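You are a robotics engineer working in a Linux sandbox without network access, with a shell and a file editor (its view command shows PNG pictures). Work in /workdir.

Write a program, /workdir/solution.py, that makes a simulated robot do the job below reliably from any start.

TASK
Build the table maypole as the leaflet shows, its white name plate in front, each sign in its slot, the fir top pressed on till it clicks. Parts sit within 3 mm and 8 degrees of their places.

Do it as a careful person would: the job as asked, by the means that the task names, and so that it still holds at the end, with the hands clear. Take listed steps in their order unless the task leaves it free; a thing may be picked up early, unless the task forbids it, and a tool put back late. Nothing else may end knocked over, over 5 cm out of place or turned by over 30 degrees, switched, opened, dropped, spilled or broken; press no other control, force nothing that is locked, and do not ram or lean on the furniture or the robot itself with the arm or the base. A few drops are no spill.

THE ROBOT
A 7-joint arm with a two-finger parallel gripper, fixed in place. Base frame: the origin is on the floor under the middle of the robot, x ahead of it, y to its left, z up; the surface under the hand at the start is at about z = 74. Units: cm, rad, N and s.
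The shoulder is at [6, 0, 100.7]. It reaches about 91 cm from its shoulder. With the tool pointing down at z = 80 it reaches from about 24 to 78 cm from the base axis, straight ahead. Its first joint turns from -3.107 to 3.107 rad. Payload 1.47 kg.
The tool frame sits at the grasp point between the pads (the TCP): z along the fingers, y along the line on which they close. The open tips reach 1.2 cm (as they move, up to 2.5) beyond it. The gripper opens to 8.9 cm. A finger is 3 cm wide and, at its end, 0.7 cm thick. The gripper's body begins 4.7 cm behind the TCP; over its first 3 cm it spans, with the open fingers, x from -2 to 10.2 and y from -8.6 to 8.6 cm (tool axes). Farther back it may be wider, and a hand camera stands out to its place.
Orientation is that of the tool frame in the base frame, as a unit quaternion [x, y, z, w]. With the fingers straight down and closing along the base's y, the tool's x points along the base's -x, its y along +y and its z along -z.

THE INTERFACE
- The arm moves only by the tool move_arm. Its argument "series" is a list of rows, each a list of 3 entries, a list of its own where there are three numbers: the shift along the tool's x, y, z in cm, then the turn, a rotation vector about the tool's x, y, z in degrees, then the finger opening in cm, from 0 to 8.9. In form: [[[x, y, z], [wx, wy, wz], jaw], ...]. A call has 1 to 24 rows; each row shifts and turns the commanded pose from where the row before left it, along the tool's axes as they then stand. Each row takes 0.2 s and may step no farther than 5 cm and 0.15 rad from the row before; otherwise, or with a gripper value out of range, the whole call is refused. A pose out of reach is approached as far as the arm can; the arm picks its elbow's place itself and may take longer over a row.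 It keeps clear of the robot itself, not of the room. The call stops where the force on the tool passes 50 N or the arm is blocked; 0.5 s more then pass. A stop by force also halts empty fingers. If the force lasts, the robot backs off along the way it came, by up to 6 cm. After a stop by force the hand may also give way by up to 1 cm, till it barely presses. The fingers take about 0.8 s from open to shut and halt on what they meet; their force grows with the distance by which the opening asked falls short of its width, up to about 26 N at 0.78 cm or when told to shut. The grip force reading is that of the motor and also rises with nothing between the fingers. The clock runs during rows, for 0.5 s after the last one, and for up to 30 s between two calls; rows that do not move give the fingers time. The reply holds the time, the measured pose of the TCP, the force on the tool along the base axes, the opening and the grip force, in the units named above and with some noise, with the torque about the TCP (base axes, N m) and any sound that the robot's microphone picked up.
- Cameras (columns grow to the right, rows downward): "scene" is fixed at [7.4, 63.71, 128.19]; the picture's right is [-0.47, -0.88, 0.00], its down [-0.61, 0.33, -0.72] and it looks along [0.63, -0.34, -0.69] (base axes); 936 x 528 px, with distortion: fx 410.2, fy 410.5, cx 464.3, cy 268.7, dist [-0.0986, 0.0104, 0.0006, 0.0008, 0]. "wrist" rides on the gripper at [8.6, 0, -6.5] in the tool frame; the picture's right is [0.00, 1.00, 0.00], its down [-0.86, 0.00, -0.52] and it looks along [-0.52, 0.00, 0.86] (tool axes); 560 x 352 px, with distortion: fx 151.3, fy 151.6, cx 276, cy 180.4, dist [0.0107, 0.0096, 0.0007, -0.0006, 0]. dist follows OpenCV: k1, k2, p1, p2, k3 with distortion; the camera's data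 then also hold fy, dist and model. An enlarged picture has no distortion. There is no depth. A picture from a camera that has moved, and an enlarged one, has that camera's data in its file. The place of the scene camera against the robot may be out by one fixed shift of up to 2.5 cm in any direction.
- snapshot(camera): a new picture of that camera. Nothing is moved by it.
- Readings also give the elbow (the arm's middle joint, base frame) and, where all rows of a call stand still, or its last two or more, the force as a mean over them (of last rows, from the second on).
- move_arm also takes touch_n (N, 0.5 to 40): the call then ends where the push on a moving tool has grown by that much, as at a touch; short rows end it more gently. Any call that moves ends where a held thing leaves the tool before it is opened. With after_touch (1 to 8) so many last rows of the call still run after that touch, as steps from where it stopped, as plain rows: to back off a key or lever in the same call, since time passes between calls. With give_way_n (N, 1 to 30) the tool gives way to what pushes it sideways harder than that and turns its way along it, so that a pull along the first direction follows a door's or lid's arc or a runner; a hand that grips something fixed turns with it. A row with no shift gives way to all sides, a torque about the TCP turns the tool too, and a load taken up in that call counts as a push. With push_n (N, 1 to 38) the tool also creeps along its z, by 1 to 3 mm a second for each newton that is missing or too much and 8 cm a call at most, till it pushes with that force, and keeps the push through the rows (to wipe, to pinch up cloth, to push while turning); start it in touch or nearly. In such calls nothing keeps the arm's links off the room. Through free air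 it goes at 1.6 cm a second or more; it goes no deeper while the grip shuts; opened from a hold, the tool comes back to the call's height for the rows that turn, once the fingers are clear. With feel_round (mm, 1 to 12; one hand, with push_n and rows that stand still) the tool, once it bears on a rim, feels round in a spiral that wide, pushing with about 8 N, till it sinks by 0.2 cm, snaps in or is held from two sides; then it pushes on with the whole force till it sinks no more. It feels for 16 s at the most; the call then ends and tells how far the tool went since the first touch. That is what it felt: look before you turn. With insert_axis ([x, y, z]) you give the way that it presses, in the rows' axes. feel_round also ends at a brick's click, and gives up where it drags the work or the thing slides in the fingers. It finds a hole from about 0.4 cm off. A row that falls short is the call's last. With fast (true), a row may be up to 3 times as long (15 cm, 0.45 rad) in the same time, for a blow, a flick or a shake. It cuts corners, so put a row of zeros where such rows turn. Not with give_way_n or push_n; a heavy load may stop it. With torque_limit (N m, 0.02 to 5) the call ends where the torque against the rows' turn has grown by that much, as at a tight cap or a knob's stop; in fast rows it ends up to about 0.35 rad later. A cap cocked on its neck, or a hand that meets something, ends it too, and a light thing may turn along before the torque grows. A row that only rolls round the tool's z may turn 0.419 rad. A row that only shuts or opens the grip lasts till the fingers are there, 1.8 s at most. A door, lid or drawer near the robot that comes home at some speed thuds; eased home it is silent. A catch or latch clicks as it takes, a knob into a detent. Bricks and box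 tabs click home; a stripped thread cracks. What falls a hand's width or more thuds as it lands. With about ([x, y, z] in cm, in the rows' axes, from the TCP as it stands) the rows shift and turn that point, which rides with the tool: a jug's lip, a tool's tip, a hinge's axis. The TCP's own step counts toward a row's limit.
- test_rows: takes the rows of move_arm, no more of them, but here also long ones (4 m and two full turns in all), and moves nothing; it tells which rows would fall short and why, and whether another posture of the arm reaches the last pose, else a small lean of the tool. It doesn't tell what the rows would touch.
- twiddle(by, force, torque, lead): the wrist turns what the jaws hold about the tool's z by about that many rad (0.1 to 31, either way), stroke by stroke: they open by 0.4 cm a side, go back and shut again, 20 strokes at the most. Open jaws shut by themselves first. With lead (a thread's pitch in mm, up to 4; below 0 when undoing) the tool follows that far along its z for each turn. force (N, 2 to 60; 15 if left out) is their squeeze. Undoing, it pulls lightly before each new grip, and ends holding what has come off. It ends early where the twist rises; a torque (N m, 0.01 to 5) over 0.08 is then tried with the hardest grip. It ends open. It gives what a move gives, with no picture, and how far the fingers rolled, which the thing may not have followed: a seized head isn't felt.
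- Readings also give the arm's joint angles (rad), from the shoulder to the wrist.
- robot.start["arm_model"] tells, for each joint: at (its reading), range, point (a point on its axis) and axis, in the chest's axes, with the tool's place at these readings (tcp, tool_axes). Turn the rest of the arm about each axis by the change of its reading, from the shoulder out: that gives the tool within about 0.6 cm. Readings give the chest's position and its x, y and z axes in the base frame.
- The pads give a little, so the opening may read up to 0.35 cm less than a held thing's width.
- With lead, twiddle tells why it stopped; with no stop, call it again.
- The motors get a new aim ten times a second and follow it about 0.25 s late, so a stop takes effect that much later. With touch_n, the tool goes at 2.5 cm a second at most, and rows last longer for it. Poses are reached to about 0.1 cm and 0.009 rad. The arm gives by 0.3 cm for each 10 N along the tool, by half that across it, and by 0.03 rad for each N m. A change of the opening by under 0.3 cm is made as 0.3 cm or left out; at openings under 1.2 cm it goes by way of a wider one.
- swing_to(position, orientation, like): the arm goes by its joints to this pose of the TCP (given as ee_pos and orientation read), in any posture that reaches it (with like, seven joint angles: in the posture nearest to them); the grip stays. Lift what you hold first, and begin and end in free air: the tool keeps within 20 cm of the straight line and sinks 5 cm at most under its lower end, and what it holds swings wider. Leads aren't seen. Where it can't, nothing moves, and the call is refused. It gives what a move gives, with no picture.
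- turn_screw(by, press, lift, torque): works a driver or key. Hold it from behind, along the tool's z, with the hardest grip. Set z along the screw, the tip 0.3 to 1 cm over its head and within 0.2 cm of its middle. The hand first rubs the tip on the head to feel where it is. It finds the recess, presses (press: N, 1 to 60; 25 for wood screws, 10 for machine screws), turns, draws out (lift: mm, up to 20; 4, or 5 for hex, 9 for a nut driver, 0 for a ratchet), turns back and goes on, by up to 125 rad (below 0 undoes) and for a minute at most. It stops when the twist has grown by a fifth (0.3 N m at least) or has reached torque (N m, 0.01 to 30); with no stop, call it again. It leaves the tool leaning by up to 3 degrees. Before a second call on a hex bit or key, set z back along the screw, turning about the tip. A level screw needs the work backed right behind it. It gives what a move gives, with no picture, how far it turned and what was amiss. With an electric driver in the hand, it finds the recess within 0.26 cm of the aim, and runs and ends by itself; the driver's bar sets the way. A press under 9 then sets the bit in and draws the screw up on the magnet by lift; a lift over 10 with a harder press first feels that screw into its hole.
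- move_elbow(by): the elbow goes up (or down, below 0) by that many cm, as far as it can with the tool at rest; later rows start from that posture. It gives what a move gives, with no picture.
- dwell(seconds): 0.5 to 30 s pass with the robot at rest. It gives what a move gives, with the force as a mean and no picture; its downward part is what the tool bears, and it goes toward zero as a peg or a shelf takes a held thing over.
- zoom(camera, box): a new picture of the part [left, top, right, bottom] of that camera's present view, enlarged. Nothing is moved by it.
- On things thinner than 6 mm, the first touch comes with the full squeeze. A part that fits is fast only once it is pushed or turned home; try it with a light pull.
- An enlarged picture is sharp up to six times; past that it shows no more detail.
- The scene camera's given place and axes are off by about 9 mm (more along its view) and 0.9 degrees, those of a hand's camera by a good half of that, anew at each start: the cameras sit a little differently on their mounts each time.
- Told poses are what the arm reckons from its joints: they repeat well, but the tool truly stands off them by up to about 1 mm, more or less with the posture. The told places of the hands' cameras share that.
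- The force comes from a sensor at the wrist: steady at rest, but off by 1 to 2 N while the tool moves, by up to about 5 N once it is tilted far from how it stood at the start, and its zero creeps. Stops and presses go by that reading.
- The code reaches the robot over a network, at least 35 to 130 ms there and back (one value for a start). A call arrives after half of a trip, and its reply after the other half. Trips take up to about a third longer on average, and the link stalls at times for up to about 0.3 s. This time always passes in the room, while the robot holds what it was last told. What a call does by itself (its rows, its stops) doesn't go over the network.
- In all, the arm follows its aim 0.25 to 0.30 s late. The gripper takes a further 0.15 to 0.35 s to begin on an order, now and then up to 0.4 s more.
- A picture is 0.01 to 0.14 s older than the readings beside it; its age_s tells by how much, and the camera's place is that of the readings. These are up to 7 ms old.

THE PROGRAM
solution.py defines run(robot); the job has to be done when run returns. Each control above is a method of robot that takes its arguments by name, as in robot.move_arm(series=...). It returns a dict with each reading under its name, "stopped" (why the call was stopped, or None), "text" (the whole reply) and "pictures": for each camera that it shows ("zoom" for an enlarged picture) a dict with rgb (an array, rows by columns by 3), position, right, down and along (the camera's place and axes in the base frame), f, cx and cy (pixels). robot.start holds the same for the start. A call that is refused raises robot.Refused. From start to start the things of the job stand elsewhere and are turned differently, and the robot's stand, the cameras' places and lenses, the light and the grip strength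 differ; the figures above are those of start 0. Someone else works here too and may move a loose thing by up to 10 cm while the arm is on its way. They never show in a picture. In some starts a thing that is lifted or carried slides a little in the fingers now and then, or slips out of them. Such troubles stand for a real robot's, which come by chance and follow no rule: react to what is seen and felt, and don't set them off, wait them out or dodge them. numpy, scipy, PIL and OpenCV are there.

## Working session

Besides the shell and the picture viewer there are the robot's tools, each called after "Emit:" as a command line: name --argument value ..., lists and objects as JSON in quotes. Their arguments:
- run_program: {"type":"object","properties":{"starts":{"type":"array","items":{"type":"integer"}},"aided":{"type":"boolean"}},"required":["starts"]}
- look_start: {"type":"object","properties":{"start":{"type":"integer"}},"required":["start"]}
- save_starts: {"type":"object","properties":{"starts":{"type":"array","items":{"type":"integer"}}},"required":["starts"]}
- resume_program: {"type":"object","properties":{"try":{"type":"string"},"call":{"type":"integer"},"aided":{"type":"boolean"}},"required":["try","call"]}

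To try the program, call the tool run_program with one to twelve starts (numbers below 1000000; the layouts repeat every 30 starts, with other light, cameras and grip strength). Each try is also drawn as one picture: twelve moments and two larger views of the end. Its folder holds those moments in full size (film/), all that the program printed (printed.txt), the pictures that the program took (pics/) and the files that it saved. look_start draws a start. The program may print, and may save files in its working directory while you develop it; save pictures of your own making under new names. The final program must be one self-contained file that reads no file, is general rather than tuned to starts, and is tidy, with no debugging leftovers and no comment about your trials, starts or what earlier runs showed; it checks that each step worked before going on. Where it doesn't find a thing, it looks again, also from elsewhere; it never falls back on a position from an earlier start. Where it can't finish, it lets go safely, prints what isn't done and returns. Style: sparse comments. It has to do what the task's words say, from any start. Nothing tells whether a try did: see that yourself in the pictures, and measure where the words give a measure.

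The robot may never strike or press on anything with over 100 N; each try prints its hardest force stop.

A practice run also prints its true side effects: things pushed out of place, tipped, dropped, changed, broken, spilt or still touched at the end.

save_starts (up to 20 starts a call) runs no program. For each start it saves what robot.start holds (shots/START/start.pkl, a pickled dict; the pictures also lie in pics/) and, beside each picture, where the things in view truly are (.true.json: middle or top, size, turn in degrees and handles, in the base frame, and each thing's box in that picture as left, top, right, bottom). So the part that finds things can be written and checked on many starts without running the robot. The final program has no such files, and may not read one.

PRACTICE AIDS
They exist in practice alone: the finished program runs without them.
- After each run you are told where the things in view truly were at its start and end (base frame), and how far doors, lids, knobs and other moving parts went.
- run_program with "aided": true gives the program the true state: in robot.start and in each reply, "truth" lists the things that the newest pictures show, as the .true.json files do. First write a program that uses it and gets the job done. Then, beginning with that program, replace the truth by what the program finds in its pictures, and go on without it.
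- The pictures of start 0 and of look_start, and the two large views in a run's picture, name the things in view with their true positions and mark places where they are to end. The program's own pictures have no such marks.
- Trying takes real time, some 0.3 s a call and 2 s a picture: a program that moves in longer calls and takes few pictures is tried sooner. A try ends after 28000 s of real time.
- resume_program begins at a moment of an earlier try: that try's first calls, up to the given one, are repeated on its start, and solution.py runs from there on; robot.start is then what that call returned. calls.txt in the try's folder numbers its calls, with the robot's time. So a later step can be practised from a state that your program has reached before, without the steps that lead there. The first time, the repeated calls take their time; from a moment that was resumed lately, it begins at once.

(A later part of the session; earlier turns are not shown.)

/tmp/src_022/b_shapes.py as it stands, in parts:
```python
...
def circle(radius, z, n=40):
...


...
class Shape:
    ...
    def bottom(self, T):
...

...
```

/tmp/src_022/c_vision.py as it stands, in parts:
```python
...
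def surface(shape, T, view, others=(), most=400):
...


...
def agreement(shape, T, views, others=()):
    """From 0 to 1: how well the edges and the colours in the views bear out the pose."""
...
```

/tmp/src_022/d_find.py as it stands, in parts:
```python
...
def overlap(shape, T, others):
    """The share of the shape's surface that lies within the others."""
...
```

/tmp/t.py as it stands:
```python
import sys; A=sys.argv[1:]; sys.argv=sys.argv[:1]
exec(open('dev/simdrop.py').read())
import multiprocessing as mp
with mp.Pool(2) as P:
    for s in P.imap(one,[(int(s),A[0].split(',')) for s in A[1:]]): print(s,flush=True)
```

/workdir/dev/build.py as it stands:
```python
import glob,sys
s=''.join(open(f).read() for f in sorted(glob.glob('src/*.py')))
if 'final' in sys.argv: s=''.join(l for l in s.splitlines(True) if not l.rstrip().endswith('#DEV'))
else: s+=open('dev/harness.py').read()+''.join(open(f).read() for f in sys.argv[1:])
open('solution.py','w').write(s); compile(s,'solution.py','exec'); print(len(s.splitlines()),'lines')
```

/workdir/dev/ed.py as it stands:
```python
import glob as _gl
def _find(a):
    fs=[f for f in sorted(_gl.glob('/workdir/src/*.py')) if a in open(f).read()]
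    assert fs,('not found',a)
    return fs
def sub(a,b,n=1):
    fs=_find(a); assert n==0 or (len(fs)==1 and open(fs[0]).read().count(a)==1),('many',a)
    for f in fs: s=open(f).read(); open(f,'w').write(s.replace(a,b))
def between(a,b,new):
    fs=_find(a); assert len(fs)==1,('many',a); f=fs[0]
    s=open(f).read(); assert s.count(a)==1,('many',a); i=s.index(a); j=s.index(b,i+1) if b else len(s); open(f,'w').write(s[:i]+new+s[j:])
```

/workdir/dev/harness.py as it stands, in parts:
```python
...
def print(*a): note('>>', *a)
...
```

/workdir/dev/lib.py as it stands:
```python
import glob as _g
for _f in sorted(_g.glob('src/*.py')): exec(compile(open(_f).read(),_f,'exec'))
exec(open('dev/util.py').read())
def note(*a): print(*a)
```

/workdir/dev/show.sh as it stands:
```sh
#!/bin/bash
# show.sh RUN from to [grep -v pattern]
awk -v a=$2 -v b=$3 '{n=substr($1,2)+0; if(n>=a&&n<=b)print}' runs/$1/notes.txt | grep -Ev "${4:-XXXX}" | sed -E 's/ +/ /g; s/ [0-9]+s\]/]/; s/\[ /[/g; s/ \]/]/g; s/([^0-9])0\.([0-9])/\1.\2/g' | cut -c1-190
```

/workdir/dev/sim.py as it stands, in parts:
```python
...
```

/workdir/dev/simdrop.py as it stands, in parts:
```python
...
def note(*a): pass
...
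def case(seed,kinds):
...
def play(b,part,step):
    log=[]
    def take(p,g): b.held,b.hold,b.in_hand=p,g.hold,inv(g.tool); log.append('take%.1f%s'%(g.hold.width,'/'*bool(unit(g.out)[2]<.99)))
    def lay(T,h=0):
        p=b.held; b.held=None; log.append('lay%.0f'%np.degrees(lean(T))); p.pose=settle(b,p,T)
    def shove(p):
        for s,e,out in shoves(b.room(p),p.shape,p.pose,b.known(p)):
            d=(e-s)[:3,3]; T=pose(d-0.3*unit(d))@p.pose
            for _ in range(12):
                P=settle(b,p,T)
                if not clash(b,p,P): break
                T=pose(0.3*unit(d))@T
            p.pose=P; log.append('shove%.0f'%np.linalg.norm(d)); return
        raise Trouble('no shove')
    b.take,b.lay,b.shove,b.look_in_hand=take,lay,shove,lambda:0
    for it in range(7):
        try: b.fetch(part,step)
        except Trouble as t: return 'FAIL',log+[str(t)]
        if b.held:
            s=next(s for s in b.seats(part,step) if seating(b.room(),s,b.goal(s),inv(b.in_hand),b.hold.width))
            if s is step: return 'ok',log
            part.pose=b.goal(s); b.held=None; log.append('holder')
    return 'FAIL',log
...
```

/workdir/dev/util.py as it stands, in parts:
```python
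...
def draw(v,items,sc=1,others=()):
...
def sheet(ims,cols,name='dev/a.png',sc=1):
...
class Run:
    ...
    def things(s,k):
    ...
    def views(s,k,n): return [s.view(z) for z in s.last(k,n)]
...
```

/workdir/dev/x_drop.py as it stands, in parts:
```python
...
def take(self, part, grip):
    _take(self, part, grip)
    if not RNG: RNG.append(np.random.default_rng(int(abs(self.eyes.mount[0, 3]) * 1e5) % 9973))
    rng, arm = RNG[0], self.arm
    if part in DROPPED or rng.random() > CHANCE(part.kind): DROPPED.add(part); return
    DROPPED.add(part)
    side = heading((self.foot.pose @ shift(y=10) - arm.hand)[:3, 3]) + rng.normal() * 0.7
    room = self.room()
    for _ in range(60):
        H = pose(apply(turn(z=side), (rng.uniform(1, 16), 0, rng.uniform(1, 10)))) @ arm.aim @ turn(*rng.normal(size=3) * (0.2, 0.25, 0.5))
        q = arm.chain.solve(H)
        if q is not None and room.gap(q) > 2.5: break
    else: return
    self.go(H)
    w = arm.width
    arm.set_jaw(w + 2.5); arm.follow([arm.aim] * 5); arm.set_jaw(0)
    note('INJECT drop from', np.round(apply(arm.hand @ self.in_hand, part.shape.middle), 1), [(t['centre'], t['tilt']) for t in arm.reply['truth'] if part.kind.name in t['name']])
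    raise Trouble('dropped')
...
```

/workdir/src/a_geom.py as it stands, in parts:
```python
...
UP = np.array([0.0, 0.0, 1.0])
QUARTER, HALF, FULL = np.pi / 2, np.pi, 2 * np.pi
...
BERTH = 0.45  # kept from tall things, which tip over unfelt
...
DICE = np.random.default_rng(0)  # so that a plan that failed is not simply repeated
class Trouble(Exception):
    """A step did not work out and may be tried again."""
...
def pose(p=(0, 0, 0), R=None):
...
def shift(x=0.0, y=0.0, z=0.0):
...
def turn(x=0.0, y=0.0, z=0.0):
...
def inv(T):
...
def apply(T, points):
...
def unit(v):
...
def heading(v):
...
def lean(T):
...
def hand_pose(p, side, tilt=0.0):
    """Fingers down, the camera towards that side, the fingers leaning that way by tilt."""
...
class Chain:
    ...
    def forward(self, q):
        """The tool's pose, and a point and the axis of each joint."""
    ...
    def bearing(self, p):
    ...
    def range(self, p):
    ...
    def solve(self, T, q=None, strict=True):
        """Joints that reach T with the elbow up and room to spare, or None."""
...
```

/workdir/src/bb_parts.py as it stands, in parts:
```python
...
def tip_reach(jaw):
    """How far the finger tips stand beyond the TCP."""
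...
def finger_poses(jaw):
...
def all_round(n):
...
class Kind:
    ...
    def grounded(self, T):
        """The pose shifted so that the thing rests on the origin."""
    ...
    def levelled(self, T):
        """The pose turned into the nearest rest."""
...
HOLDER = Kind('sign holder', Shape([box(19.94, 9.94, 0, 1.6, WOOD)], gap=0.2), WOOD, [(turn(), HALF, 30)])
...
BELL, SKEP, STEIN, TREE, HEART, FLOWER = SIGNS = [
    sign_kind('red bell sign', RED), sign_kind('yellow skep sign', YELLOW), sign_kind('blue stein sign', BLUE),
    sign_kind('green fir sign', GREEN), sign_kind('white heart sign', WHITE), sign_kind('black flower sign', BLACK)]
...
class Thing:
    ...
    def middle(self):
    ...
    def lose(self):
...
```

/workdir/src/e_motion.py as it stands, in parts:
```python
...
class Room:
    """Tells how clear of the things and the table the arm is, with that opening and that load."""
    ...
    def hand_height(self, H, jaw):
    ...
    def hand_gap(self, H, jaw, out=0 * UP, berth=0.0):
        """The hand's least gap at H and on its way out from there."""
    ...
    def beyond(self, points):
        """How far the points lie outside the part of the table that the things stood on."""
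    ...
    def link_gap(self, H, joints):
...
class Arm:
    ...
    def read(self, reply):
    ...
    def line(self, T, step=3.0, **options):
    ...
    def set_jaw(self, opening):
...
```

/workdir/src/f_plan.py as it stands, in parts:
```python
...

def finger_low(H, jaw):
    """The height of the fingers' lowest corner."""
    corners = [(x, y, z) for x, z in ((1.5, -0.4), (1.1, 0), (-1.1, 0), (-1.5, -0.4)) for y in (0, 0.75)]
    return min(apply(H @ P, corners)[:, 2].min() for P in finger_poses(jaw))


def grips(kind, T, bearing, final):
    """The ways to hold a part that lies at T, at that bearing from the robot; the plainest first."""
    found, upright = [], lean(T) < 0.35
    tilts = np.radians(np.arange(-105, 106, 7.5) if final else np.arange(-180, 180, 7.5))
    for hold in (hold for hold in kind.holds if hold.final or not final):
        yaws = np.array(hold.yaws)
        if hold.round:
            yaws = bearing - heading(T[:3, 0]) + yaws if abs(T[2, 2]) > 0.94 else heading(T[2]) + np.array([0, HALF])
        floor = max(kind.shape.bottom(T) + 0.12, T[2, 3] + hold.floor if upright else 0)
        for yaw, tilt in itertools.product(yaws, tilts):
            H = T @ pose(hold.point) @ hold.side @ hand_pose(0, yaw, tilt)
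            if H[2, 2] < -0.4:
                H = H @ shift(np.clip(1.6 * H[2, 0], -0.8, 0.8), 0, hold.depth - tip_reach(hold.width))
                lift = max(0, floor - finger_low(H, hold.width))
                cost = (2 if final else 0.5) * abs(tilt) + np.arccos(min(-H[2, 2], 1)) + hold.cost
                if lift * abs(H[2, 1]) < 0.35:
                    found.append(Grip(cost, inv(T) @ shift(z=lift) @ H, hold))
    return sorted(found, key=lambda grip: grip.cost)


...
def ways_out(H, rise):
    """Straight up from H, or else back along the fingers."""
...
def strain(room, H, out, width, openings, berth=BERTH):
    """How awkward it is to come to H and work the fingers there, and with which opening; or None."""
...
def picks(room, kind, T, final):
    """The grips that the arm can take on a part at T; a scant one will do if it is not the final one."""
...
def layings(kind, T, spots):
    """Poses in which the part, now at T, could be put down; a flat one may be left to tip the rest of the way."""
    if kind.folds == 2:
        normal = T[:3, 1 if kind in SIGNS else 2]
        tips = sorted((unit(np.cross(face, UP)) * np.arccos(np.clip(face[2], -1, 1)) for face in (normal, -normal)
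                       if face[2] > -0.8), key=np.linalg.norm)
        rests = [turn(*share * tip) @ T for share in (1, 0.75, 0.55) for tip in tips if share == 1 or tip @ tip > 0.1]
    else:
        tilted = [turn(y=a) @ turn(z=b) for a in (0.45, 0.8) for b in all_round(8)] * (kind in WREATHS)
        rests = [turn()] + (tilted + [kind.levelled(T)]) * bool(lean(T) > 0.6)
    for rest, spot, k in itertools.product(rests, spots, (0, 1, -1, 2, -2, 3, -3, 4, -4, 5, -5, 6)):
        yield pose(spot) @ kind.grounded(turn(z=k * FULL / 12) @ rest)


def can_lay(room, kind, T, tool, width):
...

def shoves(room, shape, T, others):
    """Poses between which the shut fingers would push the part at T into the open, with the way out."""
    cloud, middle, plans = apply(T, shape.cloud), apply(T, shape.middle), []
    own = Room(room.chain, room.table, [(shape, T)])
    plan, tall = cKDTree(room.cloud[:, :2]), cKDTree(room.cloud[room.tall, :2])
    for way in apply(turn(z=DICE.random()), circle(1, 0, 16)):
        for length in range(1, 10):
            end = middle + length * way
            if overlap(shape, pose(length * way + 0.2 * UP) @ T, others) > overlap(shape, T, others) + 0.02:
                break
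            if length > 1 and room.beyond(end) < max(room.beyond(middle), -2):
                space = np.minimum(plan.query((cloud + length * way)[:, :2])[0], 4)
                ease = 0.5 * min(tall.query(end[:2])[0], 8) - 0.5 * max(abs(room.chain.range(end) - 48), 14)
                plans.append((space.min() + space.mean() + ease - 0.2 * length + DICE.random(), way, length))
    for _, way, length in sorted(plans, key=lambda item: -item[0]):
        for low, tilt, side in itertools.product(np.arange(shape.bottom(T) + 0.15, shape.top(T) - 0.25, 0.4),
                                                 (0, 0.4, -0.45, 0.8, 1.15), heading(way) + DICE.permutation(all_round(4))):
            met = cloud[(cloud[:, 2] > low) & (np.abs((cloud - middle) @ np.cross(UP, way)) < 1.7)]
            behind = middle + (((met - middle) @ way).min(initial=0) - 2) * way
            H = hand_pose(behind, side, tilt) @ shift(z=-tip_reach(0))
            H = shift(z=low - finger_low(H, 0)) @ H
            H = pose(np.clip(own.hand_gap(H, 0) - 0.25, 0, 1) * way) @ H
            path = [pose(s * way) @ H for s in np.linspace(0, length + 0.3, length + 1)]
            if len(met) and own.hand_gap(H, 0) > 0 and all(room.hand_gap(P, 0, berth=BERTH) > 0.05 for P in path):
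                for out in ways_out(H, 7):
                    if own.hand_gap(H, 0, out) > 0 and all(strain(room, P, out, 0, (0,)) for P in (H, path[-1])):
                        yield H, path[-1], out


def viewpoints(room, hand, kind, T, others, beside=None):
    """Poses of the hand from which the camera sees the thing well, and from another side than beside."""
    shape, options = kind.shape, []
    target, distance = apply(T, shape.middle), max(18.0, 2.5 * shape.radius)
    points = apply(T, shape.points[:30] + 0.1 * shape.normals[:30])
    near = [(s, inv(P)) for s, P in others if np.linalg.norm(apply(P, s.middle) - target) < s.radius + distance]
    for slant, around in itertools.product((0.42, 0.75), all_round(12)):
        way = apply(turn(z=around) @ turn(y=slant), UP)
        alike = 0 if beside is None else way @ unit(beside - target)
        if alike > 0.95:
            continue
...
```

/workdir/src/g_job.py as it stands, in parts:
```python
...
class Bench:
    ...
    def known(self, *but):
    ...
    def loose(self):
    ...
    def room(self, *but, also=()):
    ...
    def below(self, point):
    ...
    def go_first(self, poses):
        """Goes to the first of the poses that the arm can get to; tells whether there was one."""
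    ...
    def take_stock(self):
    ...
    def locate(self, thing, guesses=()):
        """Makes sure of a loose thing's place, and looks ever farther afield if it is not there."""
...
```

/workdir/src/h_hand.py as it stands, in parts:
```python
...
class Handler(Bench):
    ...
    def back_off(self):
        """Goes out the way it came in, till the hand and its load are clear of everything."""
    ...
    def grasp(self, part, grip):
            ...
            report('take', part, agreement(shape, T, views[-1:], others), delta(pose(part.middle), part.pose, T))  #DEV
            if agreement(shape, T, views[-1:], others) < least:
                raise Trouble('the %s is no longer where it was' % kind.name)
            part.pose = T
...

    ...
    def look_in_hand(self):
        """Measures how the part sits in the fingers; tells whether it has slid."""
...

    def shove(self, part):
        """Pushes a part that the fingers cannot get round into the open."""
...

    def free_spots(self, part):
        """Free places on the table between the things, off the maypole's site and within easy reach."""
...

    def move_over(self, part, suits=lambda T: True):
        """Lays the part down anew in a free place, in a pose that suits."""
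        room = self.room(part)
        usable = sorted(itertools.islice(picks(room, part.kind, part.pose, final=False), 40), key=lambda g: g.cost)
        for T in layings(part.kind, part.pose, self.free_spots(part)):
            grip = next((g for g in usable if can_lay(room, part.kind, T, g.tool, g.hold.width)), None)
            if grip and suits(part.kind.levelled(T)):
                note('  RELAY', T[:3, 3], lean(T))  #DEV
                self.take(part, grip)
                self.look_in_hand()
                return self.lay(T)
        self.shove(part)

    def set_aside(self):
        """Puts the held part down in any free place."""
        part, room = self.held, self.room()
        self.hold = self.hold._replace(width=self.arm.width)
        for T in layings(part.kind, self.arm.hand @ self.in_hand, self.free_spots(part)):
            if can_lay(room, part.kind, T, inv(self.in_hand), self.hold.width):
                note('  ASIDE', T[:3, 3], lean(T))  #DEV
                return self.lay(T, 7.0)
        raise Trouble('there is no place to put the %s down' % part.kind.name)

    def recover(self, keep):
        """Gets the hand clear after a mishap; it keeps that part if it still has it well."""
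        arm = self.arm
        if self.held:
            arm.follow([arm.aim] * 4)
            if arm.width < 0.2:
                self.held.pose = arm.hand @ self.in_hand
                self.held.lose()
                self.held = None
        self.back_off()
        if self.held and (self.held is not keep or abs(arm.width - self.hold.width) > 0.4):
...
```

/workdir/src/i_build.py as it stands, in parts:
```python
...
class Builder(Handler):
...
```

```bash
cd /workdir && timeout 560 python3 dev/simdrop.py 0 40 pole cross 'fir top'
```

```text
ok 0 fir top [19.8 10.   2.9] r55 lean 0 take3.6 3s
ok 1 pole section [ 4.7 -4.1  3.4] r42 lean 90 shove6 shove2 take1.0 lay90 take2.2 11s
ok 2 fir top [35.   1.8  2.8] r55 lean 0 take3.6 3s
ok 3 pole tip [-38.   17.    1.1] r81 lean 90 take2.2 0s
ok 4 pole tip [-10.   13.4   1.1] r70 lean 90 take1.0 0s
ok 5 pole tip [-6.4  2.6  3.4] r55 lean 90 shove2 shove2 shove9 take2.2 lay90 take1.0 58s
ok 6 pole section [-21.6   1.6   1.1] r63 lean 90 take2.2 lay90 take2.2 2s
ok 7 fir top [8.8 0.7 2.9] r44 lean 0 shove9 take3.6 24s
ok 8 pole tip [-14.5  14.8   2.3] r61 lean 90 take1.0 0s
ok 9 pole section [-32.1   4.4   5.4] r62 lean 0 take1.0 0s
ok 10 pole tip [-2.9  3.   3.4] r60 lean 90 shove2 take1.0/ lay0 take1.0 25s
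ok 11 pole section [-9.6 11.9  4.2] r62 lean 0 take1.0 0s
ok 12 short cross arm [-1.9  5.9  2.9] r58 lean 0 take2.0 lay0 take2.0 5s
ok 13 fir top [9.7 4.8 2.9] r60 lean 0 take3.6 lay0 take3.6 14s
ok 14 pole section [3.1 4.  6.5] r59 lean 0 take1.0 0s
ok 15 fir top [ 3.2 -5.7  4.5] r45 lean 63 take3.6/ 1s
ok 16 short cross arm [-11.3   0.1   1. ] r56 lean 90 shove9 shove9 take1.2 lay40 take2.0 24s
ok 17 pole tip [-18.9   3.3   1.1] r58 lean 90 take1.0 lay0 take1.0 2s
ok 18 fir top [18.7  2.8  1.4] r51 lean 114 take3.6 lay114 take3.6 5s
ok 19 short cross arm [-37.3   1.6   0.5] r63 lean 0 take2.0 1s
ok 20 fir top [13.4 12.   1.4] r59 lean 114 take3.6 2s
ok 21 long cross arm [-33.4  -3.3   0.6] r64 lean 0 take2.0 0s
ok 22 pole tip [-20.6  -6.2   6.3] r56 lean 0 take1.0 1s
ok 23 pole section [-16.7  -1.5   4.2] r56 lean 0 take1.0 0s
ok 24 pole section [-25.4  -5.7   1.1] r58 lean 90 take1.0 1s
ok 25 short cross arm [-25.3  -6.1   0.6] r56 lean 0 take2.0 0s
ok 26 fir top [25.  18.5  1.5] r69 lean 114 take3.6 1s
ok 27 pole section [-20.   12.5   4.2] r66 lean 0 take1.0 0s
ok 28 short cross arm [-15.1   2.3   1. ] r49 lean 90 take1.2 lay40 take2.0 3s
ok 29 fir top [19.4  2.1  1.5] r49 lean 114 take3.6 lay114 take3.6 6s
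ok 30 pole section [-15.8   4.5   4.2] r70 lean 0 take1.0 0s
ok 31 short cross arm [-3.1 -8.9  0.6] r40 lean 0 take2.0 lay0 take2.0 4s
ok 32 fir top [14.7  9.6  2.9] r59 lean 0 take3.6 3s
ok 33 fir top [21.5  5.7  1.4] r64 lean 114 take3.6 2s
ok 34 pole section [ 5.9 12.3  4.2] r67 lean 0 take1.0 0s
ok 35 pole section [-6.8  1.4  3.4] r54 lean 90 take1.0 1s
ok 36 pole section [-3.   1.6  3.4] r54 lean 90 shove2 take1.2/ lay0 take1.0 24s
ok 37 pole section [-15.8  -2.8   1.1] r51 lean 90 take2.2 1s
ok 38 long cross arm [-18.2  -5.6   1. ] r43 lean 90 take1.2 lay41 take2.0 1s
ok 39 fir top [26.7  4.4  3. ] r54 lean 0 take3.6 3s
```

```bash
cd /workdir && cat > /tmp/t2.py <<'E'
import sys
exec(open('dev/simdrop.py').read())
for seed in (0,32,22):
  b,part,step=case(seed,['sign']); room=b.room(part); ch=room.chain; F=b.foot.pose
  print(seed,[(t.kind.name,np.round(apply(inv(F),t.middle)).tolist()) for t in b.loose()])
  for tilt in (-0.5,-0.25,0,0.4,0.6,0.8,1.0,1.15,1.25):
    row=[]
    for a in all_round(12):
        H=hand_pose(part.middle,heading(F[:3,0])+a,tilt)@shift(z=-tip_reach(0)); H=shift(z=part.middle[2]+0.3-finger_low(H,0))@H
        q=ch.solve(H)
        row.append('%5.1f%s'%(room.hand_gap(H,0,berth=BERTH),'k' if q is None else 'h' if room.hand_height(H,0)<0 else 'l' if room.link_gap(H,ch.forward(q)[1])<0 else ' '))
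    print('%5.2f'%tilt,*row)
E
python3 /tmp/t2.py
```

```text
0 [('sign holder', [21.0, -11.0, 1.0]), ('black flower sign', [10.0, 1.0, 0.0]), ('peg board', [-33.0, 4.0, 1.0]), ('pole tip', [-33.0, 4.0, 8.0]), ('large wreath', [17.0, 8.0, 2.0]), ('small wreath', [45.0, 26.0, 1.0]), ('fir top', [28.0, 9.0, 3.0])]
-0.50  -0.4   -0.4   -0.3   -0.5   -1.8l  -3.4l  -4.7l  -4.4l  -2.5l  -0.9   -1.0k  -0.8 
-0.25  -2.3l  -2.2l  -2.2l  -2.0l  -3.6l  -4.8l  -5.0l  -5.0l  -4.3l  -3.0l  -2.5k  -2.4l
 0.00  -3.2l  -3.2l  -3.3l  -3.2l  -3.4l  -3.2l  -3.2l  -3.2l  -3.3l  -3.2l  -3.4k  -3.2l
 0.40  -5.0l  -5.0l  -3.2l  -1.4l  -1.6k  -1.5   -2.4   -1.6   -0.9   -1.0k  -2.4k  -4.1k
 0.60  -4.7l  -3.8l  -2.2l  -0.8   -1.3k  -1.7   -2.3   -2.2   -1.9   -1.5k  -1.4k  -3.1k
 0.80  -5.0l  -3.1l  -2.2   -2.1   -2.1k  -2.0   -2.0   -1.9   -1.8   -1.8k  -2.0k  -2.7k
 1.00  -4.9l  -3.0l  -1.2   -0.7k  -0.6k  -0.6k  -0.3   -0.2   -0.0    0.1k  -0.6k  -2.1k
 1.15  -4.9h  -2.6h  -0.5k  -1.4k  -1.7k  -1.7k   0.0k  -1.4h  -1.4h   0.2k  -0.1k  -1.9k
 1.25  -3.9h  -2.4h  -0.8k  -1.7k  -2.0k  -2.2k  -0.3k  -2.2h  -2.2h  -0.3k  -0.2k  -1.9k
32 [('sign holder', [31.0, -7.0, 1.0]), ('black flower sign', [9.0, 3.0, 0.0]), ('peg board', [-23.0, 1.0, 1.0]), ('pole tip', [-23.0, 1.0, 7.0]), ('large wreath', [32.0, 7.0, 1.0]), ('small wreath', [47.0, 16.0, 1.0]), ('fir top', [40.0, 17.0, 3.0])]
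-0.50  -0.9    0.2    0.9    0.4   -0.7   -2.0l  -4.5l  -4.7l  -3.9l  -2.6k  -2.7l  -2.2 
-0.25  -2.5l  -1.8   -1.5   -1.3   -1.9l  -3.1l  -4.4l  -5.0l  -5.0l  -3.8k  -3.3l  -3.0l
 0.00  -3.2l  -3.2l  -2.9l  -3.0l  -3.2l  -3.4l  -3.2l  -3.2l  -2.9l  -3.0k  -3.2k  -3.4l
 0.40  -4.5l  -5.0l  -4.7l  -3.4k  -3.0l  -2.5l  -1.7   -2.2   -2.2k  -2.1k  -2.0k  -2.4l
 0.60  -4.6l  -4.9l  -3.3l  -2.2k  -2.3   -1.6   -0.6   -1.1   -1.9k  -2.1k  -1.8k  -1.7l
 0.80  -4.5l  -5.0l  -2.7l  -1.1k  -1.3   -0.7    0.1   -0.5   -0.3   -0.0k  -0.4k  -1.3 
 1.00  -4.3l  -4.5l  -2.0k  -2.3k  -1.9k  -0.8    0.2    0.5    1.5k   0.8k   0.6k  -0.7l
 1.15  -4.3h  -4.1h  -1.8k  -1.6k  -1.5k  -1.6k   0.4h   1.2h   1.6k   1.4k   0.2k  -0.3k
 1.25  -3.9h  -3.5h  -1.5k  -0.7k  -0.6k  -2.2k  -0.5h   1.2h   1.7k   1.4k  -0.1k  -0.9k
22 [('sign holder', [31.0, -7.0, 1.0]), ('red bell sign', [4.0, 3.0, 3.0]), ('black flower sign', [24.0, -3.0, 3.0]), ('peg board', [-23.0, 1.0, 1.0]), ('pole tip', [-23.0, 1.0, 7.0]), ('large wreath', [32.0, 7.0, 1.0]), ('small wreath', [47.0, 16.0, 1.0]), ('fir top', [40.0, 17.0, 3.0])]
-0.50  -2.6l  -1.7   -0.5    0.2   -0.6   -2.3l  -4.6l  -4.9l  -4.1l  -2.8k  -3.3l  -2.9l
-0.25  -3.6l  -3.1l  -1.8   -1.6   -2.2l  -3.3l  -4.1l  -4.4l  -4.4l  -4.0k  -4.1l  -4.0l
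 0.00  -3.7l  -3.7l  -3.7l  -3.2l  -3.7l  -3.7l  -3.7l  -3.7l  -3.7l  -3.2k  -3.7k  -3.7l
 0.40  -4.6l  -5.0l  -4.5l  -3.7k  -4.0l  -3.8l  -2.7l  -2.5   -2.6   -2.5k  -2.5k  -2.7l
 0.60  -4.6l  -5.0l  -3.5l  -2.3k  -2.7l  -2.7l  -2.7   -2.0   -2.6   -2.6k  -2.6k  -2.1 
 0.80  -4.6l  -4.6l  -2.3l  -1.8k  -2.4   -2.7l  -2.6   -1.3   -1.3   -1.0k  -1.3k  -1.3 
 1.00  -3.9l  -4.0l  -2.6   -2.5k  -2.4k  -2.7   -2.2   -0.6    0.2k   0.8k   0.2k  -0.9k
 1.15  -4.4l  -3.9l  -2.5k  -2.2k  -2.5k  -2.3   -1.5   -0.3    0.8k   0.7k   0.6k  -0.8k
 1.25  -4.5l  -3.9l  -1.9k  -1.2k  -1.8k  -1.9k  -1.1   -0.1    0.8k   0.8k   0.6k  -0.7k
```

```bash
cd /workdir && cat > dev/x_drag.py <<'E'
def build(self):
    self.take_stock()
    part = next(t for t in self.things if t.kind is SKEP); arm = self.arm
    self.locate(part); self.move_over(part); self.locate(part)
    tr = lambda: [(t['centre'], t['yaw'], t['tilt']) for t in arm.reply['truth'] if 'skep' in t['name']]
    sgn = 1
    for tilt, roll, deep, off, wa in ((0, 0, 0.1, 0, 0), (0, 0, 0.25, 1, 0), (0.5, 0, 0.1, 0.8, 0), (0.5, 0, 0.1, 0.8, 0), (-0.45, 0, 0.1, 0.8, 1.57), (0.6, 1.57, 0.1, 0.8, 1.57), (0.6, 0.8, 0.1, 0.8, 0), (0.6, -1.57, 0.2, 0.8, 0)):
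        sgn = -sgn
        b = arm.chain.bearing(part.middle); way = sgn * apply(turn(z=b + wa), (1, 0, 0))
        H = hand_pose(0, b, tilt) @ turn(z=roll)
        C = np.vstack([apply(H @ P, [(x, y, z) for x, z in ((1.5, -0.4), (1.1, 0), (-1.1, 0), (-1.5, -0.4)) for y in (0, 0.75)]) for P in finger_poses(0)])
        low = C[C[:, 2] < C[:, 2].min() + 0.05].mean(0)
        H = pose(part.middle + 0.3 * UP + off * way - low) @ H
        arm.set_jaw(0)
        if not self.go_first([shift(z=6) @ H]): note('skip'); continue
        arm.line(shift(z=0.6) @ H, step=0.5)
        arm.line(shift(z=-0.5) @ H, step=0.1, touch_n=2.5)
        note('touch at', (arm.hand - H)[:3, 3], arm.force, tr())
        arm.line(shift(z=-deep) @ arm.aim); note(' press', arm.force)
        for _ in range(2):
            ok = arm.line(pose(2 * way) @ arm.aim, step=0.3, touch_n=15); note('  drag', ok, arm.force, (arm.hand - H)[:3, 3], tr())
        note('DRAG', tilt, roll, deep, off, 4 * way)
        part.pose = pose(4 * way) @ part.pose
        self.back_off(); self.locate(part)
Builder.build = build
E
python3 dev/build.py dev/x_drag.py
```

```text
2138 lines
```

Emit:
run_program --starts '[11]' --aided true

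```text
start 11: the program ran to its end; ended at 117 s after 64 calls; force stops 0; side effects: none; picture: runs/023_start11/film.png
truly, at the start (base frame, cm): striped pole section middle [21.3, 37.8, 78.2], turned -175.0 degrees; long cross arm middle [10.2, 53.9, 74.6], turned 131.0 degrees; striped pole section middle [29.7, 70.6, 78.2], turned 73.0 degrees; short cross arm middle [40.2, 53.5, 74.6], turned 42.0 degrees; striped pole tip middle [24.8, 58.4, 81.4], turned -20.0 degrees; blue stein sign middle [58.2, 12.3, 77.0], turned -28.0 degrees; yellow skep sign middle [49.2, 9.8, 77.0], turned -28.0 degrees; white heart sign middle [64.3, 9.2, 77.0], turned -28.0 degrees; green fir sign middle [61.3, 3.5, 77.0], turned -28.0 degrees; red bell sign middle [55.3, 6.6, 77.0], turned -28.0 degrees; black flower sign middle [52.2, 15.5, 77.0], turned -28.0 degrees; large wreath middle [58.4, 38.7, 75.4], turned -135.0 degrees; small wreath middle [66.7, 20.7, 75.4], turned 3.0 degrees; little fir top middle [68.9, 0.5, 76.8], turned -27.0 degrees; maypole foot middle [41.0, 35.4, 76.1], turned -45.0 degrees; sign holder middle [56.8, 9.5, 74.8], turned -28.0 degrees
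truly, at the end (base frame, cm): striped pole section middle [21.3, 37.8, 78.2], turned -175.0 degrees; long cross arm middle [10.2, 53.9, 74.6], turned 131.0 degrees; striped pole section middle [29.7, 70.6, 78.2], turned 73.0 degrees; short cross arm middle [40.2, 53.5, 74.6], turned 42.0 degrees; striped pole tip middle [24.8, 58.4, 81.4], turned -20.0 degrees; blue stein sign middle [58.2, 12.3, 77.0], turned -28.0 degrees; yellow skep sign middle [49.2, 9.8, 77.0], turned -28.0 degrees; white heart sign middle [64.3, 9.2, 77.0], turned -28.0 degrees; green fir sign middle [61.3, 3.5, 77.0], turned -28.0 degrees; red bell sign middle [55.3, 6.6, 77.0], turned -28.0 degrees; black flower sign middle [52.2, 15.5, 77.0], turned -28.0 degrees; large wreath middle [58.4, 38.7, 75.4], turned -135.0 degrees; small wreath middle [66.7, 20.7, 75.4], turned 3.0 degrees; little fir top middle [68.9, 0.5, 76.8], turned -27.0 degrees
```

```bash
cd /workdir && dev/show.sh 023_start11 51 900 'candid|inspect|take'
```

```text
[55] RELAY [24.01 50.09 74.3] 1.5707963267948966
[62] >> Stopped: the yellow skep sign is no longer where it was.
[62] >> Not in place: pole section, long cross arm, yellow skep sign, white heart sign, blue stein sign, green fir sign, pole section, short cross arm, red bell sign, black flower sign, pole
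[64] cpu 76
```

```bash
cd /workdir && dev/show.sh 023_start11 51 900; python3 - <<'E'
exec(open('dev/sim.py').read())
R=Run('023_start11')
K,T=R.things(62)[4]
sheet([draw(v,[(K.shape,T)],1,R.known(62,4)) for v in R.views(62,2)],2)
E
```

```text
[55] inspect yellow skep sign .77 [49.23 9.73 77.] lean 0 yaw -27.7 err [.03 -.07 -0.] yaw -28.0 tilt 0 .76 free (-.00 .02 -.01|.7 .1 .0)
[55] RELAY [24.01 50.09 74.3] 1.5707963267948966
[59] take yellow skep sign .87 [49.23 9.73 77.] lean 0 yaw -27.7 err [.03 -.07 -0.] yaw -28.0 tilt 0 (-.06 -.01 .00|.0 .0 .5)
[62] take yellow skep sign .00 [49.18 9.72 77.] lean 0 yaw -27.2 err [-.02 -.08 -0.] yaw -28.0 tilt 0 (.00 .00 -.00|.0 .0 .0)
[62] >> Stopped: the yellow skep sign is no longer where it was.
[62] >> Not in place: pole section, long cross arm, yellow skep sign, white heart sign, blue stein sign, green fir sign, pole section, short cross arm, red bell sign, black flower sign, pole
[64] cpu 76
```

View /workdir/dev/a.png

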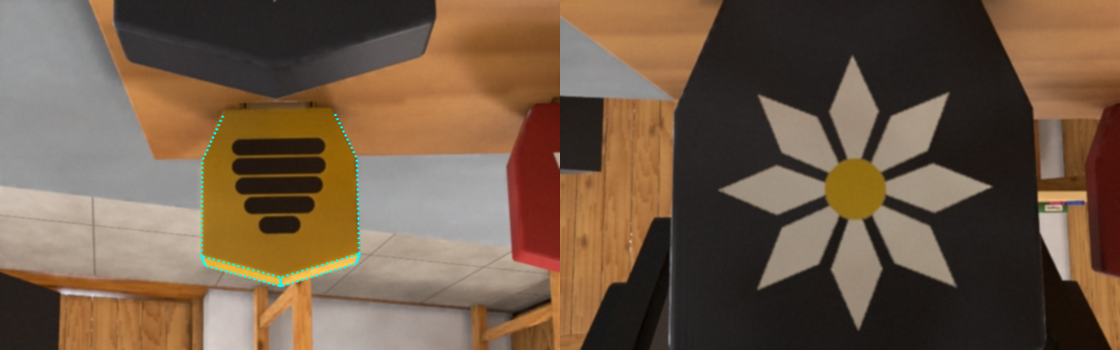

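```bash
cd /workdir && python3 - <<'E'
exec(open('dev/ed.py').read())
sub("            if agreement(shape, T, views[-1:], others) < least:\n","            if agreement(shape, T, views[-1:], others) < least and surface(shape, T, views[-1], others)[2] > 0.3:\n")
E
python3 dev/build.py dev/x_drag.py
```

```text
2138 lines
```

Emit:
run_program --starts '[11]' --aided true

```text
start 11: the program ran to its end; ended at 235 s after 135 calls; force stops 0; side effects: none; picture: runs/024_start11/film.png
truly, at the start (base frame, cm): striped pole section middle [21.3, 37.8, 78.2], turned -175.0 degrees; long cross arm middle [10.2, 53.9, 74.6], turned 131.0 degrees; striped pole section middle [29.7, 70.6, 78.2], turned 73.0 degrees; short cross arm middle [40.2, 53.5, 74.6], turned 42.0 degrees; striped pole tip middle [24.8, 58.4, 81.4], turned -20.0 degrees; blue stein sign middle [58.2, 12.3, 77.0], turned -28.0 degrees; yellow skep sign middle [49.2, 9.8, 77.0], turned -28.0 degrees; white heart sign middle [64.3, 9.2, 77.0], turned -28.0 degrees; green fir sign middle [61.3, 3.5, 77.0], turned -28.0 degrees; red bell sign middle [55.3, 6.6, 77.0], turned -28.0 degrees; black flower sign middle [52.2, 15.5, 77.0], turned -28.0 degrees; large wreath middle [58.4, 38.7, 75.4], turned -135.0 degrees; small wreath middle [66.7, 20.7, 75.4], turned 3.0 degrees; little fir top middle [68.9, 0.5, 76.8], turned -27.0 degrees; maypole foot middle [41.0, 35.4, 76.1], turned -45.0 degrees; sign holder middle [56.8, 9.5, 74.8], turned -28.0 degrees
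truly, at the end (base frame, cm): striped pole section middle [21.3, 37.8, 78.2], turned -175.0 degrees; long cross arm middle [10.2, 53.9, 74.6], turned 131.0 degrees; striped pole section middle [29.7, 70.6, 78.2], turned 73.0 degrees; short cross arm middle [40.2, 53.5, 74.6], turned 42.0 degrees; striped pole tip middle [24.8, 58.4, 81.4], turned -20.0 degrees; blue stein sign middle [58.2, 12.3, 77.0], turned -28.0 degrees; yellow skep sign middle [29.0, 46.3, 74.3], turned -87.0 degrees; white heart sign middle [64.3, 9.2, 77.0], turned -28.0 degrees; green fir sign middle [61.3, 3.5, 77.0], turned -28.0 degrees; red bell sign middle [55.3, 6.6, 77.0], turned -28.0 degrees; black flower sign middle [52.2, 15.5, 77.0], turned -28.0 degrees; large wreath middle [58.4, 38.7, 75.4], turned -135.0 degrees; small wreath middle [66.7, 20.7, 75.4], turned 3.0 degrees; little fir top middle [68.9, 0.5, 76.8], turned -27.0 degrees
```

```bash
cd /workdir && dev/show.sh 024_start11 51 900 'candid|inspect|take'
```

```text
[55] RELAY [22.88 47.88 74.32] 1.5707963267948963
[67] in hand yellow skep sign .84 [49.16 9.72 83.11] lean 0 yaw -27.3 err [-.14 -.08 .01] yaw -28.0 tilt 0 [.84 .8 .79] (-.01 .02 .00|-.0 .0 -.0)
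[87] touch at [-.04 .01 -.06] [-.1 .2 .5] [([25.4, 48.0, 74.3], -87.0, 90)]
[88] press [-.6 -.5 2.8]
[89] drag True [.2 1. 2.8] [-.83 -1.87 -.04] [([24.7, 46.2, 74.3], -87.0, 90)]
[90] drag True [.5 1.1 2.8] [-1.54 -3.77 -.06] [([24.0, 44.3, 74.3], -87.0, 90)]
[90] DRAG 0 0 .1 0 [-1.5 -3.71 -0.]
[103] touch at [.01 .06 -.05] [-.2 -.3 1.1] [([23.9, 44.2, 74.3], -87.0, 90)]
[104] press [-.5 -1.4 4.1]
[105] drag True [-.9 -1.9 4.6] [.77 1.91 -.06] [([24.7, 46.0, 74.3], -87.0, 90)]
[106] drag True [-.4 -1.6 4.] [1.5 3.82 -.06] [([25.4, 47.9, 74.3], -87.0, 90)]
[106] DRAG 0 0 .25 1 [1.5 3.71 0.]
[115] skip
[116] skip
[121] touch at [-.06 .02 .12] [.2 -.1 .8] [([25.4, 47.8, 74.3], -87.0, 90)]
[122] press [.4 .5 2.4]
[123] drag True [-1.2 .3 3.4] [1.8 -.77 .1] [([27.1, 47.1, 74.3], -87.0, 90)]
[124] drag True [-.9 .5 3.] [3.65 -1.53 .12] [([29.0, 46.3, 74.3], -87.0, 90)]
[124] DRAG -.45 0 .1 .8 [3.71 -1.51 -0.]
[132] skip
[133] skip
[134] skip
[134] >> Not in place: pole section, long cross arm, yellow skep sign, white heart sign, blue stein sign, green fir sign, pole section, short cross arm, red bell sign, black flower sign, pol
[135] cpu 78
```

```bash
cd /workdir && python3 - <<'E'
exec(open('dev/ed.py').read())
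between("def finger_low(","def grips(","""def finger_corners(H, jaw):
    corners = [(x, y, z) for x, z in ((1.5, -0.4), (1.1, 0), (-1.1, 0), (-1.5, -0.4)) for y in (0, 0.75)]
    return np.vstack([apply(H @ P, corners) for P in finger_poses(jaw)])


def finger_low(H, jaw):
    return finger_corners(H, jaw)[:, 2].min()


""")
between("def shoves(","def viewpoints","""def openness(room, shape, T, others, way):
    \"\"\"How well the part would lie after each cm that it can slide that way from T.\"\"\"
    cloud, middle, merits = apply(T, shape.cloud), apply(T, shape.middle), []
    plan, tall = cKDTree(room.cloud[:, :2]), cKDTree(room.cloud[room.tall, :2])
    for move in np.outer(np.arange(10), way):
        if overlap(shape, pose(move + 0.2 * UP) @ T, others) > overlap(shape, T, others) + 0.02:
            break
        space, end = np.minimum(plan.query((cloud + move)[:, :2])[0], 4), middle + move
        remote = max(abs(room.chain.range(end) - 48), 14) + 4 * max(room.beyond(end), -3)
        merits.append(space.min() + space.mean() + min(tall.query(end[:2])[0], 8) - remote / 2 - 0.1 * len(merits))
    return merits


def slides(room, shape, T, others, drag):
    \"\"\"How the shut fingers could push the part into the open, or drag it by its top: pose, move and way out.\"\"\"
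    cloud, middle, own, plans = apply(T, shape.cloud), apply(T, shape.middle), Room(room.chain, 0, [(shape, T)]), []
    hands = []  # with their lowest point at the origin
    for tilt in np.linspace(0, 1.1, 500):
        H = hand_pose(0, FULL * DICE.random(), tilt) @ turn(z=DICE.choice(all_round(8)))
        corners = finger_corners(H, 0)
        H = pose(-corners[corners[:, 2] < corners[:, 2].min() + 0.05].mean(0)) @ H
        if room.hand_height(pose(middle) @ H, 0) > 0 and room.chain.solve(pose(middle) @ H) is not None:
            hands.append((tilt, H))
    for way in apply(turn(z=DICE.random()), circle(1, 0, 16)):
        merits, longest = openness(room, shape, T, others, way), 1
        spot = cloud[np.linalg.norm((cloud - middle - 0.9 * way)[:, :2], axis=1) < 0.6]
        for tilt, H in hands:
            if drag:
                H = pose(np.r_[spot[:, :2].mean(0), spot[:, 2].max()]) @ H
            else:
                H = pose(np.r_[middle[:2], shape.bottom(T) + 0.2 + DICE.random() ** 2 * (np.ptp(cloud[:, 2]) - 0.6)]) @ H
                while own.hand_gap(H, 0) < 0.15:
                    H = pose(-0.4 * way) @ H
            clear = (room.hand_gap(pose(k * way) @ H, 0, berth=BERTH) > 0.05 for k in range(len(merits)))
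            length = len(list(itertools.takewhile(bool, clear))) - 1
            if length > longest:
                best = 2 + np.argmax(merits[2:length + 1])
                for out in ways_out(H, 7):
                    if (drag or own.hand_gap(H, 0, out) > 0) and all(
                            strain(room, pose(k * way) @ H, out, 0, (0,)) for k in (0, best)):
                        plans.append((merits[best] - tilt + DICE.random(), H, best * way, out))
                        longest = length
                        break
            if longest >= len(merits) - 1:
                break
    return [plan[1:] for plan in sorted(plans, key=lambda plan: -plan[0])]


""")
sub("""        tilted = [turn(y=a) @ turn(z=b) for a in (0.45, 0.8) for b in all_round(8)] * (kind in WREATHS)
        rests = [turn()] + (tilted + [kind.levelled(T)]) * bool(lean(T) > 0.6)
""","""        tilted = [turn(y=a) @ turn(z=b) for a in (0.45, 0.8, lean(kind.rests[-1])) for b in all_round(8)]
        rests = [turn()] + (tilted * (kind in WREATHS) + [kind.levelled(T)]) * bool(lean(T) > 0.6)
""")
between("    def shove(self, part):","    def free_spots","""    def slide(self, part):
        \"\"\"Pushes or drags a part that the fingers cannot get round into the open.\"\"\"
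        arm, drag = self.arm, part.kind in SIGNS and abs(part.pose[2, 1]) > 0.9
        for H, move, out in slides(self.room(part), part.shape, part.pose, self.known(part), drag):
            arm.set_jaw(0)
            if self.go_first([pose(out) @ H]):
                break
        else:
            raise Trouble('the hand cannot get at the %s' % part.kind.name)
        note('  DRAG' if drag else '  SHOVE', H[:3, 3], move, H[:3, 2], out)  #DEV
        self.way_out, part.handled = unit(out), True
        if arm.line(shift(z=0.4 * drag) @ H, step=0.5, touch_n=4):
            strokes = int(np.linalg.norm(move) / 1.5) if drag else 1
            for _ in range(strokes):
                if drag and arm.line(shift(z=-1.1) @ arm.aim, step=0.1, touch_n=2.5):
                    break
                arm.line(pose(move / strokes - 0.15 * drag * UP) @ arm.aim, step=0.3, touch_n=4 + 4 * drag)
                arm.line(pose(0.4 * UP if drag else -0.6 * unit(move)) @ arm.aim)
            part.pose = pose((arm.hand - H)[:3, 3]) @ part.pose
        note('  slid', (arm.hand - H)[:3, 3])  #DEV
        self.back_off()
        part.lose()

""")
between("    def move_over(","    def recover(","""    def move_over(self, part, suits=lambda T: True):
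        \"\"\"Lays the part down anew in a free place: in a pose that suits, or else in one that leads to such a pose.\"\"\"
        room, kind, spots = self.room(part), part.kind, self.free_spots(part)

        def moves(T, places, test):
            usable = sorted(itertools.islice(picks(room, kind, T, final=False), 120), key=lambda grip: grip.cost)
            for P in layings(kind, T, places):
                grip = next((grip for grip in usable if can_lay(room, kind, P, grip.tool, grip.hold.width)), None)
                if grip and test(pose(self.below(P[:3, 3])) @ kind.grounded(kind.levelled(P))):
                    yield grip, P
        detours = moves(part.pose, spots[:1], lambda T: any(moves(T, spots[:1], suits)))
        for grip, T in itertools.chain(moves(part.pose, spots, suits), detours):
            note('  RELAY', T[:3, 3], lean(T), grip.hold.width, grip.out)  #DEV
            self.take(part, grip)
            self.look_in_hand()
            return self.lay(T)
        self.slide(part)

    def set_aside(self):
        \"\"\"Puts the held part down in a free place: as it would lie best, or else as it hangs in the fingers.\"\"\"
        part, room, spots = self.held, self.room(), self.free_spots(self.held)
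        self.hold = self.hold._replace(width=self.arm.width)
        proper = (T for T in layings(part.kind, self.arm.hand @ self.in_hand, spots)
                  if can_lay(room, part.kind, T, inv(self.in_hand), self.hold.width))
        plain = (pose(spot) @ part.kind.grounded(hand_pose(0, self.arm.chain.bearing(spot)) @ self.in_hand)
                 for spot in spots)
        for T in itertools.chain(itertools.islice(proper, 5), plain):
            if self.go_first([shift(z=7) @ T @ inv(self.in_hand)]):
                note('  ASIDE', T[:3, 3], lean(T))  #DEV
                return self.lay(T, 7.0)
        raise Trouble('there is no place to put the %s down' % part.kind.name)

""")
s=open('dev/simdrop.py').read()
s=s.replace("""        for s,e,out in shoves(b.room(p),p.shape,p.pose,b.known(p)):
            d=(e-s)[:3,3]; T=pose(d-0.3*unit(d))@p.pose""","""        drag=p.kind in SIGNS and abs(p.pose[2,1])>0.9
        for s,d,out in slides(b.room(p),p.shape,p.pose,b.known(p),drag):
            T=pose(d-0.3*unit(d)*(not drag))@p.pose""").replace("log.append('shove%.0f'%np.linalg.norm(d))","log.append(('drag' if drag else 'shove')+'%.0f'%np.linalg.norm(d))").replace("b.shove,","b.slide,")
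open('dev/simdrop.py','w').write(s)
E
timeout 280 python3 /tmp/t.py sign 0 13 21 22 25 32 2 11 15 23; timeout 290 python3 /tmp/t.py wreath 1 14 20 17
```

```text
FAIL 0 black flower sign [10.   0.6  0.3] r51 lean 90 no shove 12s
ok 13 black flower sign [11.5  2.   0.3] r58 lean 90 drag5 take3.4/ lay90 take3.4 holder take3.4 18s
FAIL 21 white heart sign [ 0.5 -2.   4. ] r45 lean 90 shove2 shove2 shove2 shove2 shove2 shove2 no shove 186s
ok 22 red bell sign [4.2 2.9 2.6] r54 lean 90 drag8 take3.4 23s
ok 25 green fir sign [0.1 3.6 2.6] r54 lean 90 drag9 take3.4 lay90 take3.4 holder take0.6 11s
ok 32 black flower sign [9.2 3.1 0.3] r53 lean 90 drag7 take3.4 8s
ok 2 black flower sign [ 23.5 -13.7   0.3] r37 lean 90 drag9 take3.4 2s
ok 11 yellow skep sign [12.7 -0.5  0.3] r45 lean 90 drag8 take3.4 8s
FAIL 15 black flower sign [ 4.7 -5.   4. ] r45 lean 90 shove5 shove3 take5.0 lay90 take3.4 lay90 take3.4 lay90 take3.4 lay90 take3.4 lay90 79s
ok 23 yellow skep sign [ 9.  -3.3  1.7] r52 lean 90 shove9 take0.6 14s
ok 1 large wreath [14.9 12.3  1.6] r57 lean 151 take1.8 lay151 take1.1 lay26 take1.8 23s
ok 14 large wreath [13.8 -9.4  1.7] r46 lean 151 take1.8 lay151 take1.1 lay26 take1.8 28s
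ok 20 small wreath [22.6 21.1  1.4] r66 lean 180 take5.6 lay134 take5.6 lay46 take1.8 17s
ok 17 small wreath [35.4 21.3  1.6] r67 lean 134 take5.6 lay134 take1.1 lay46 take1.8 15s
```

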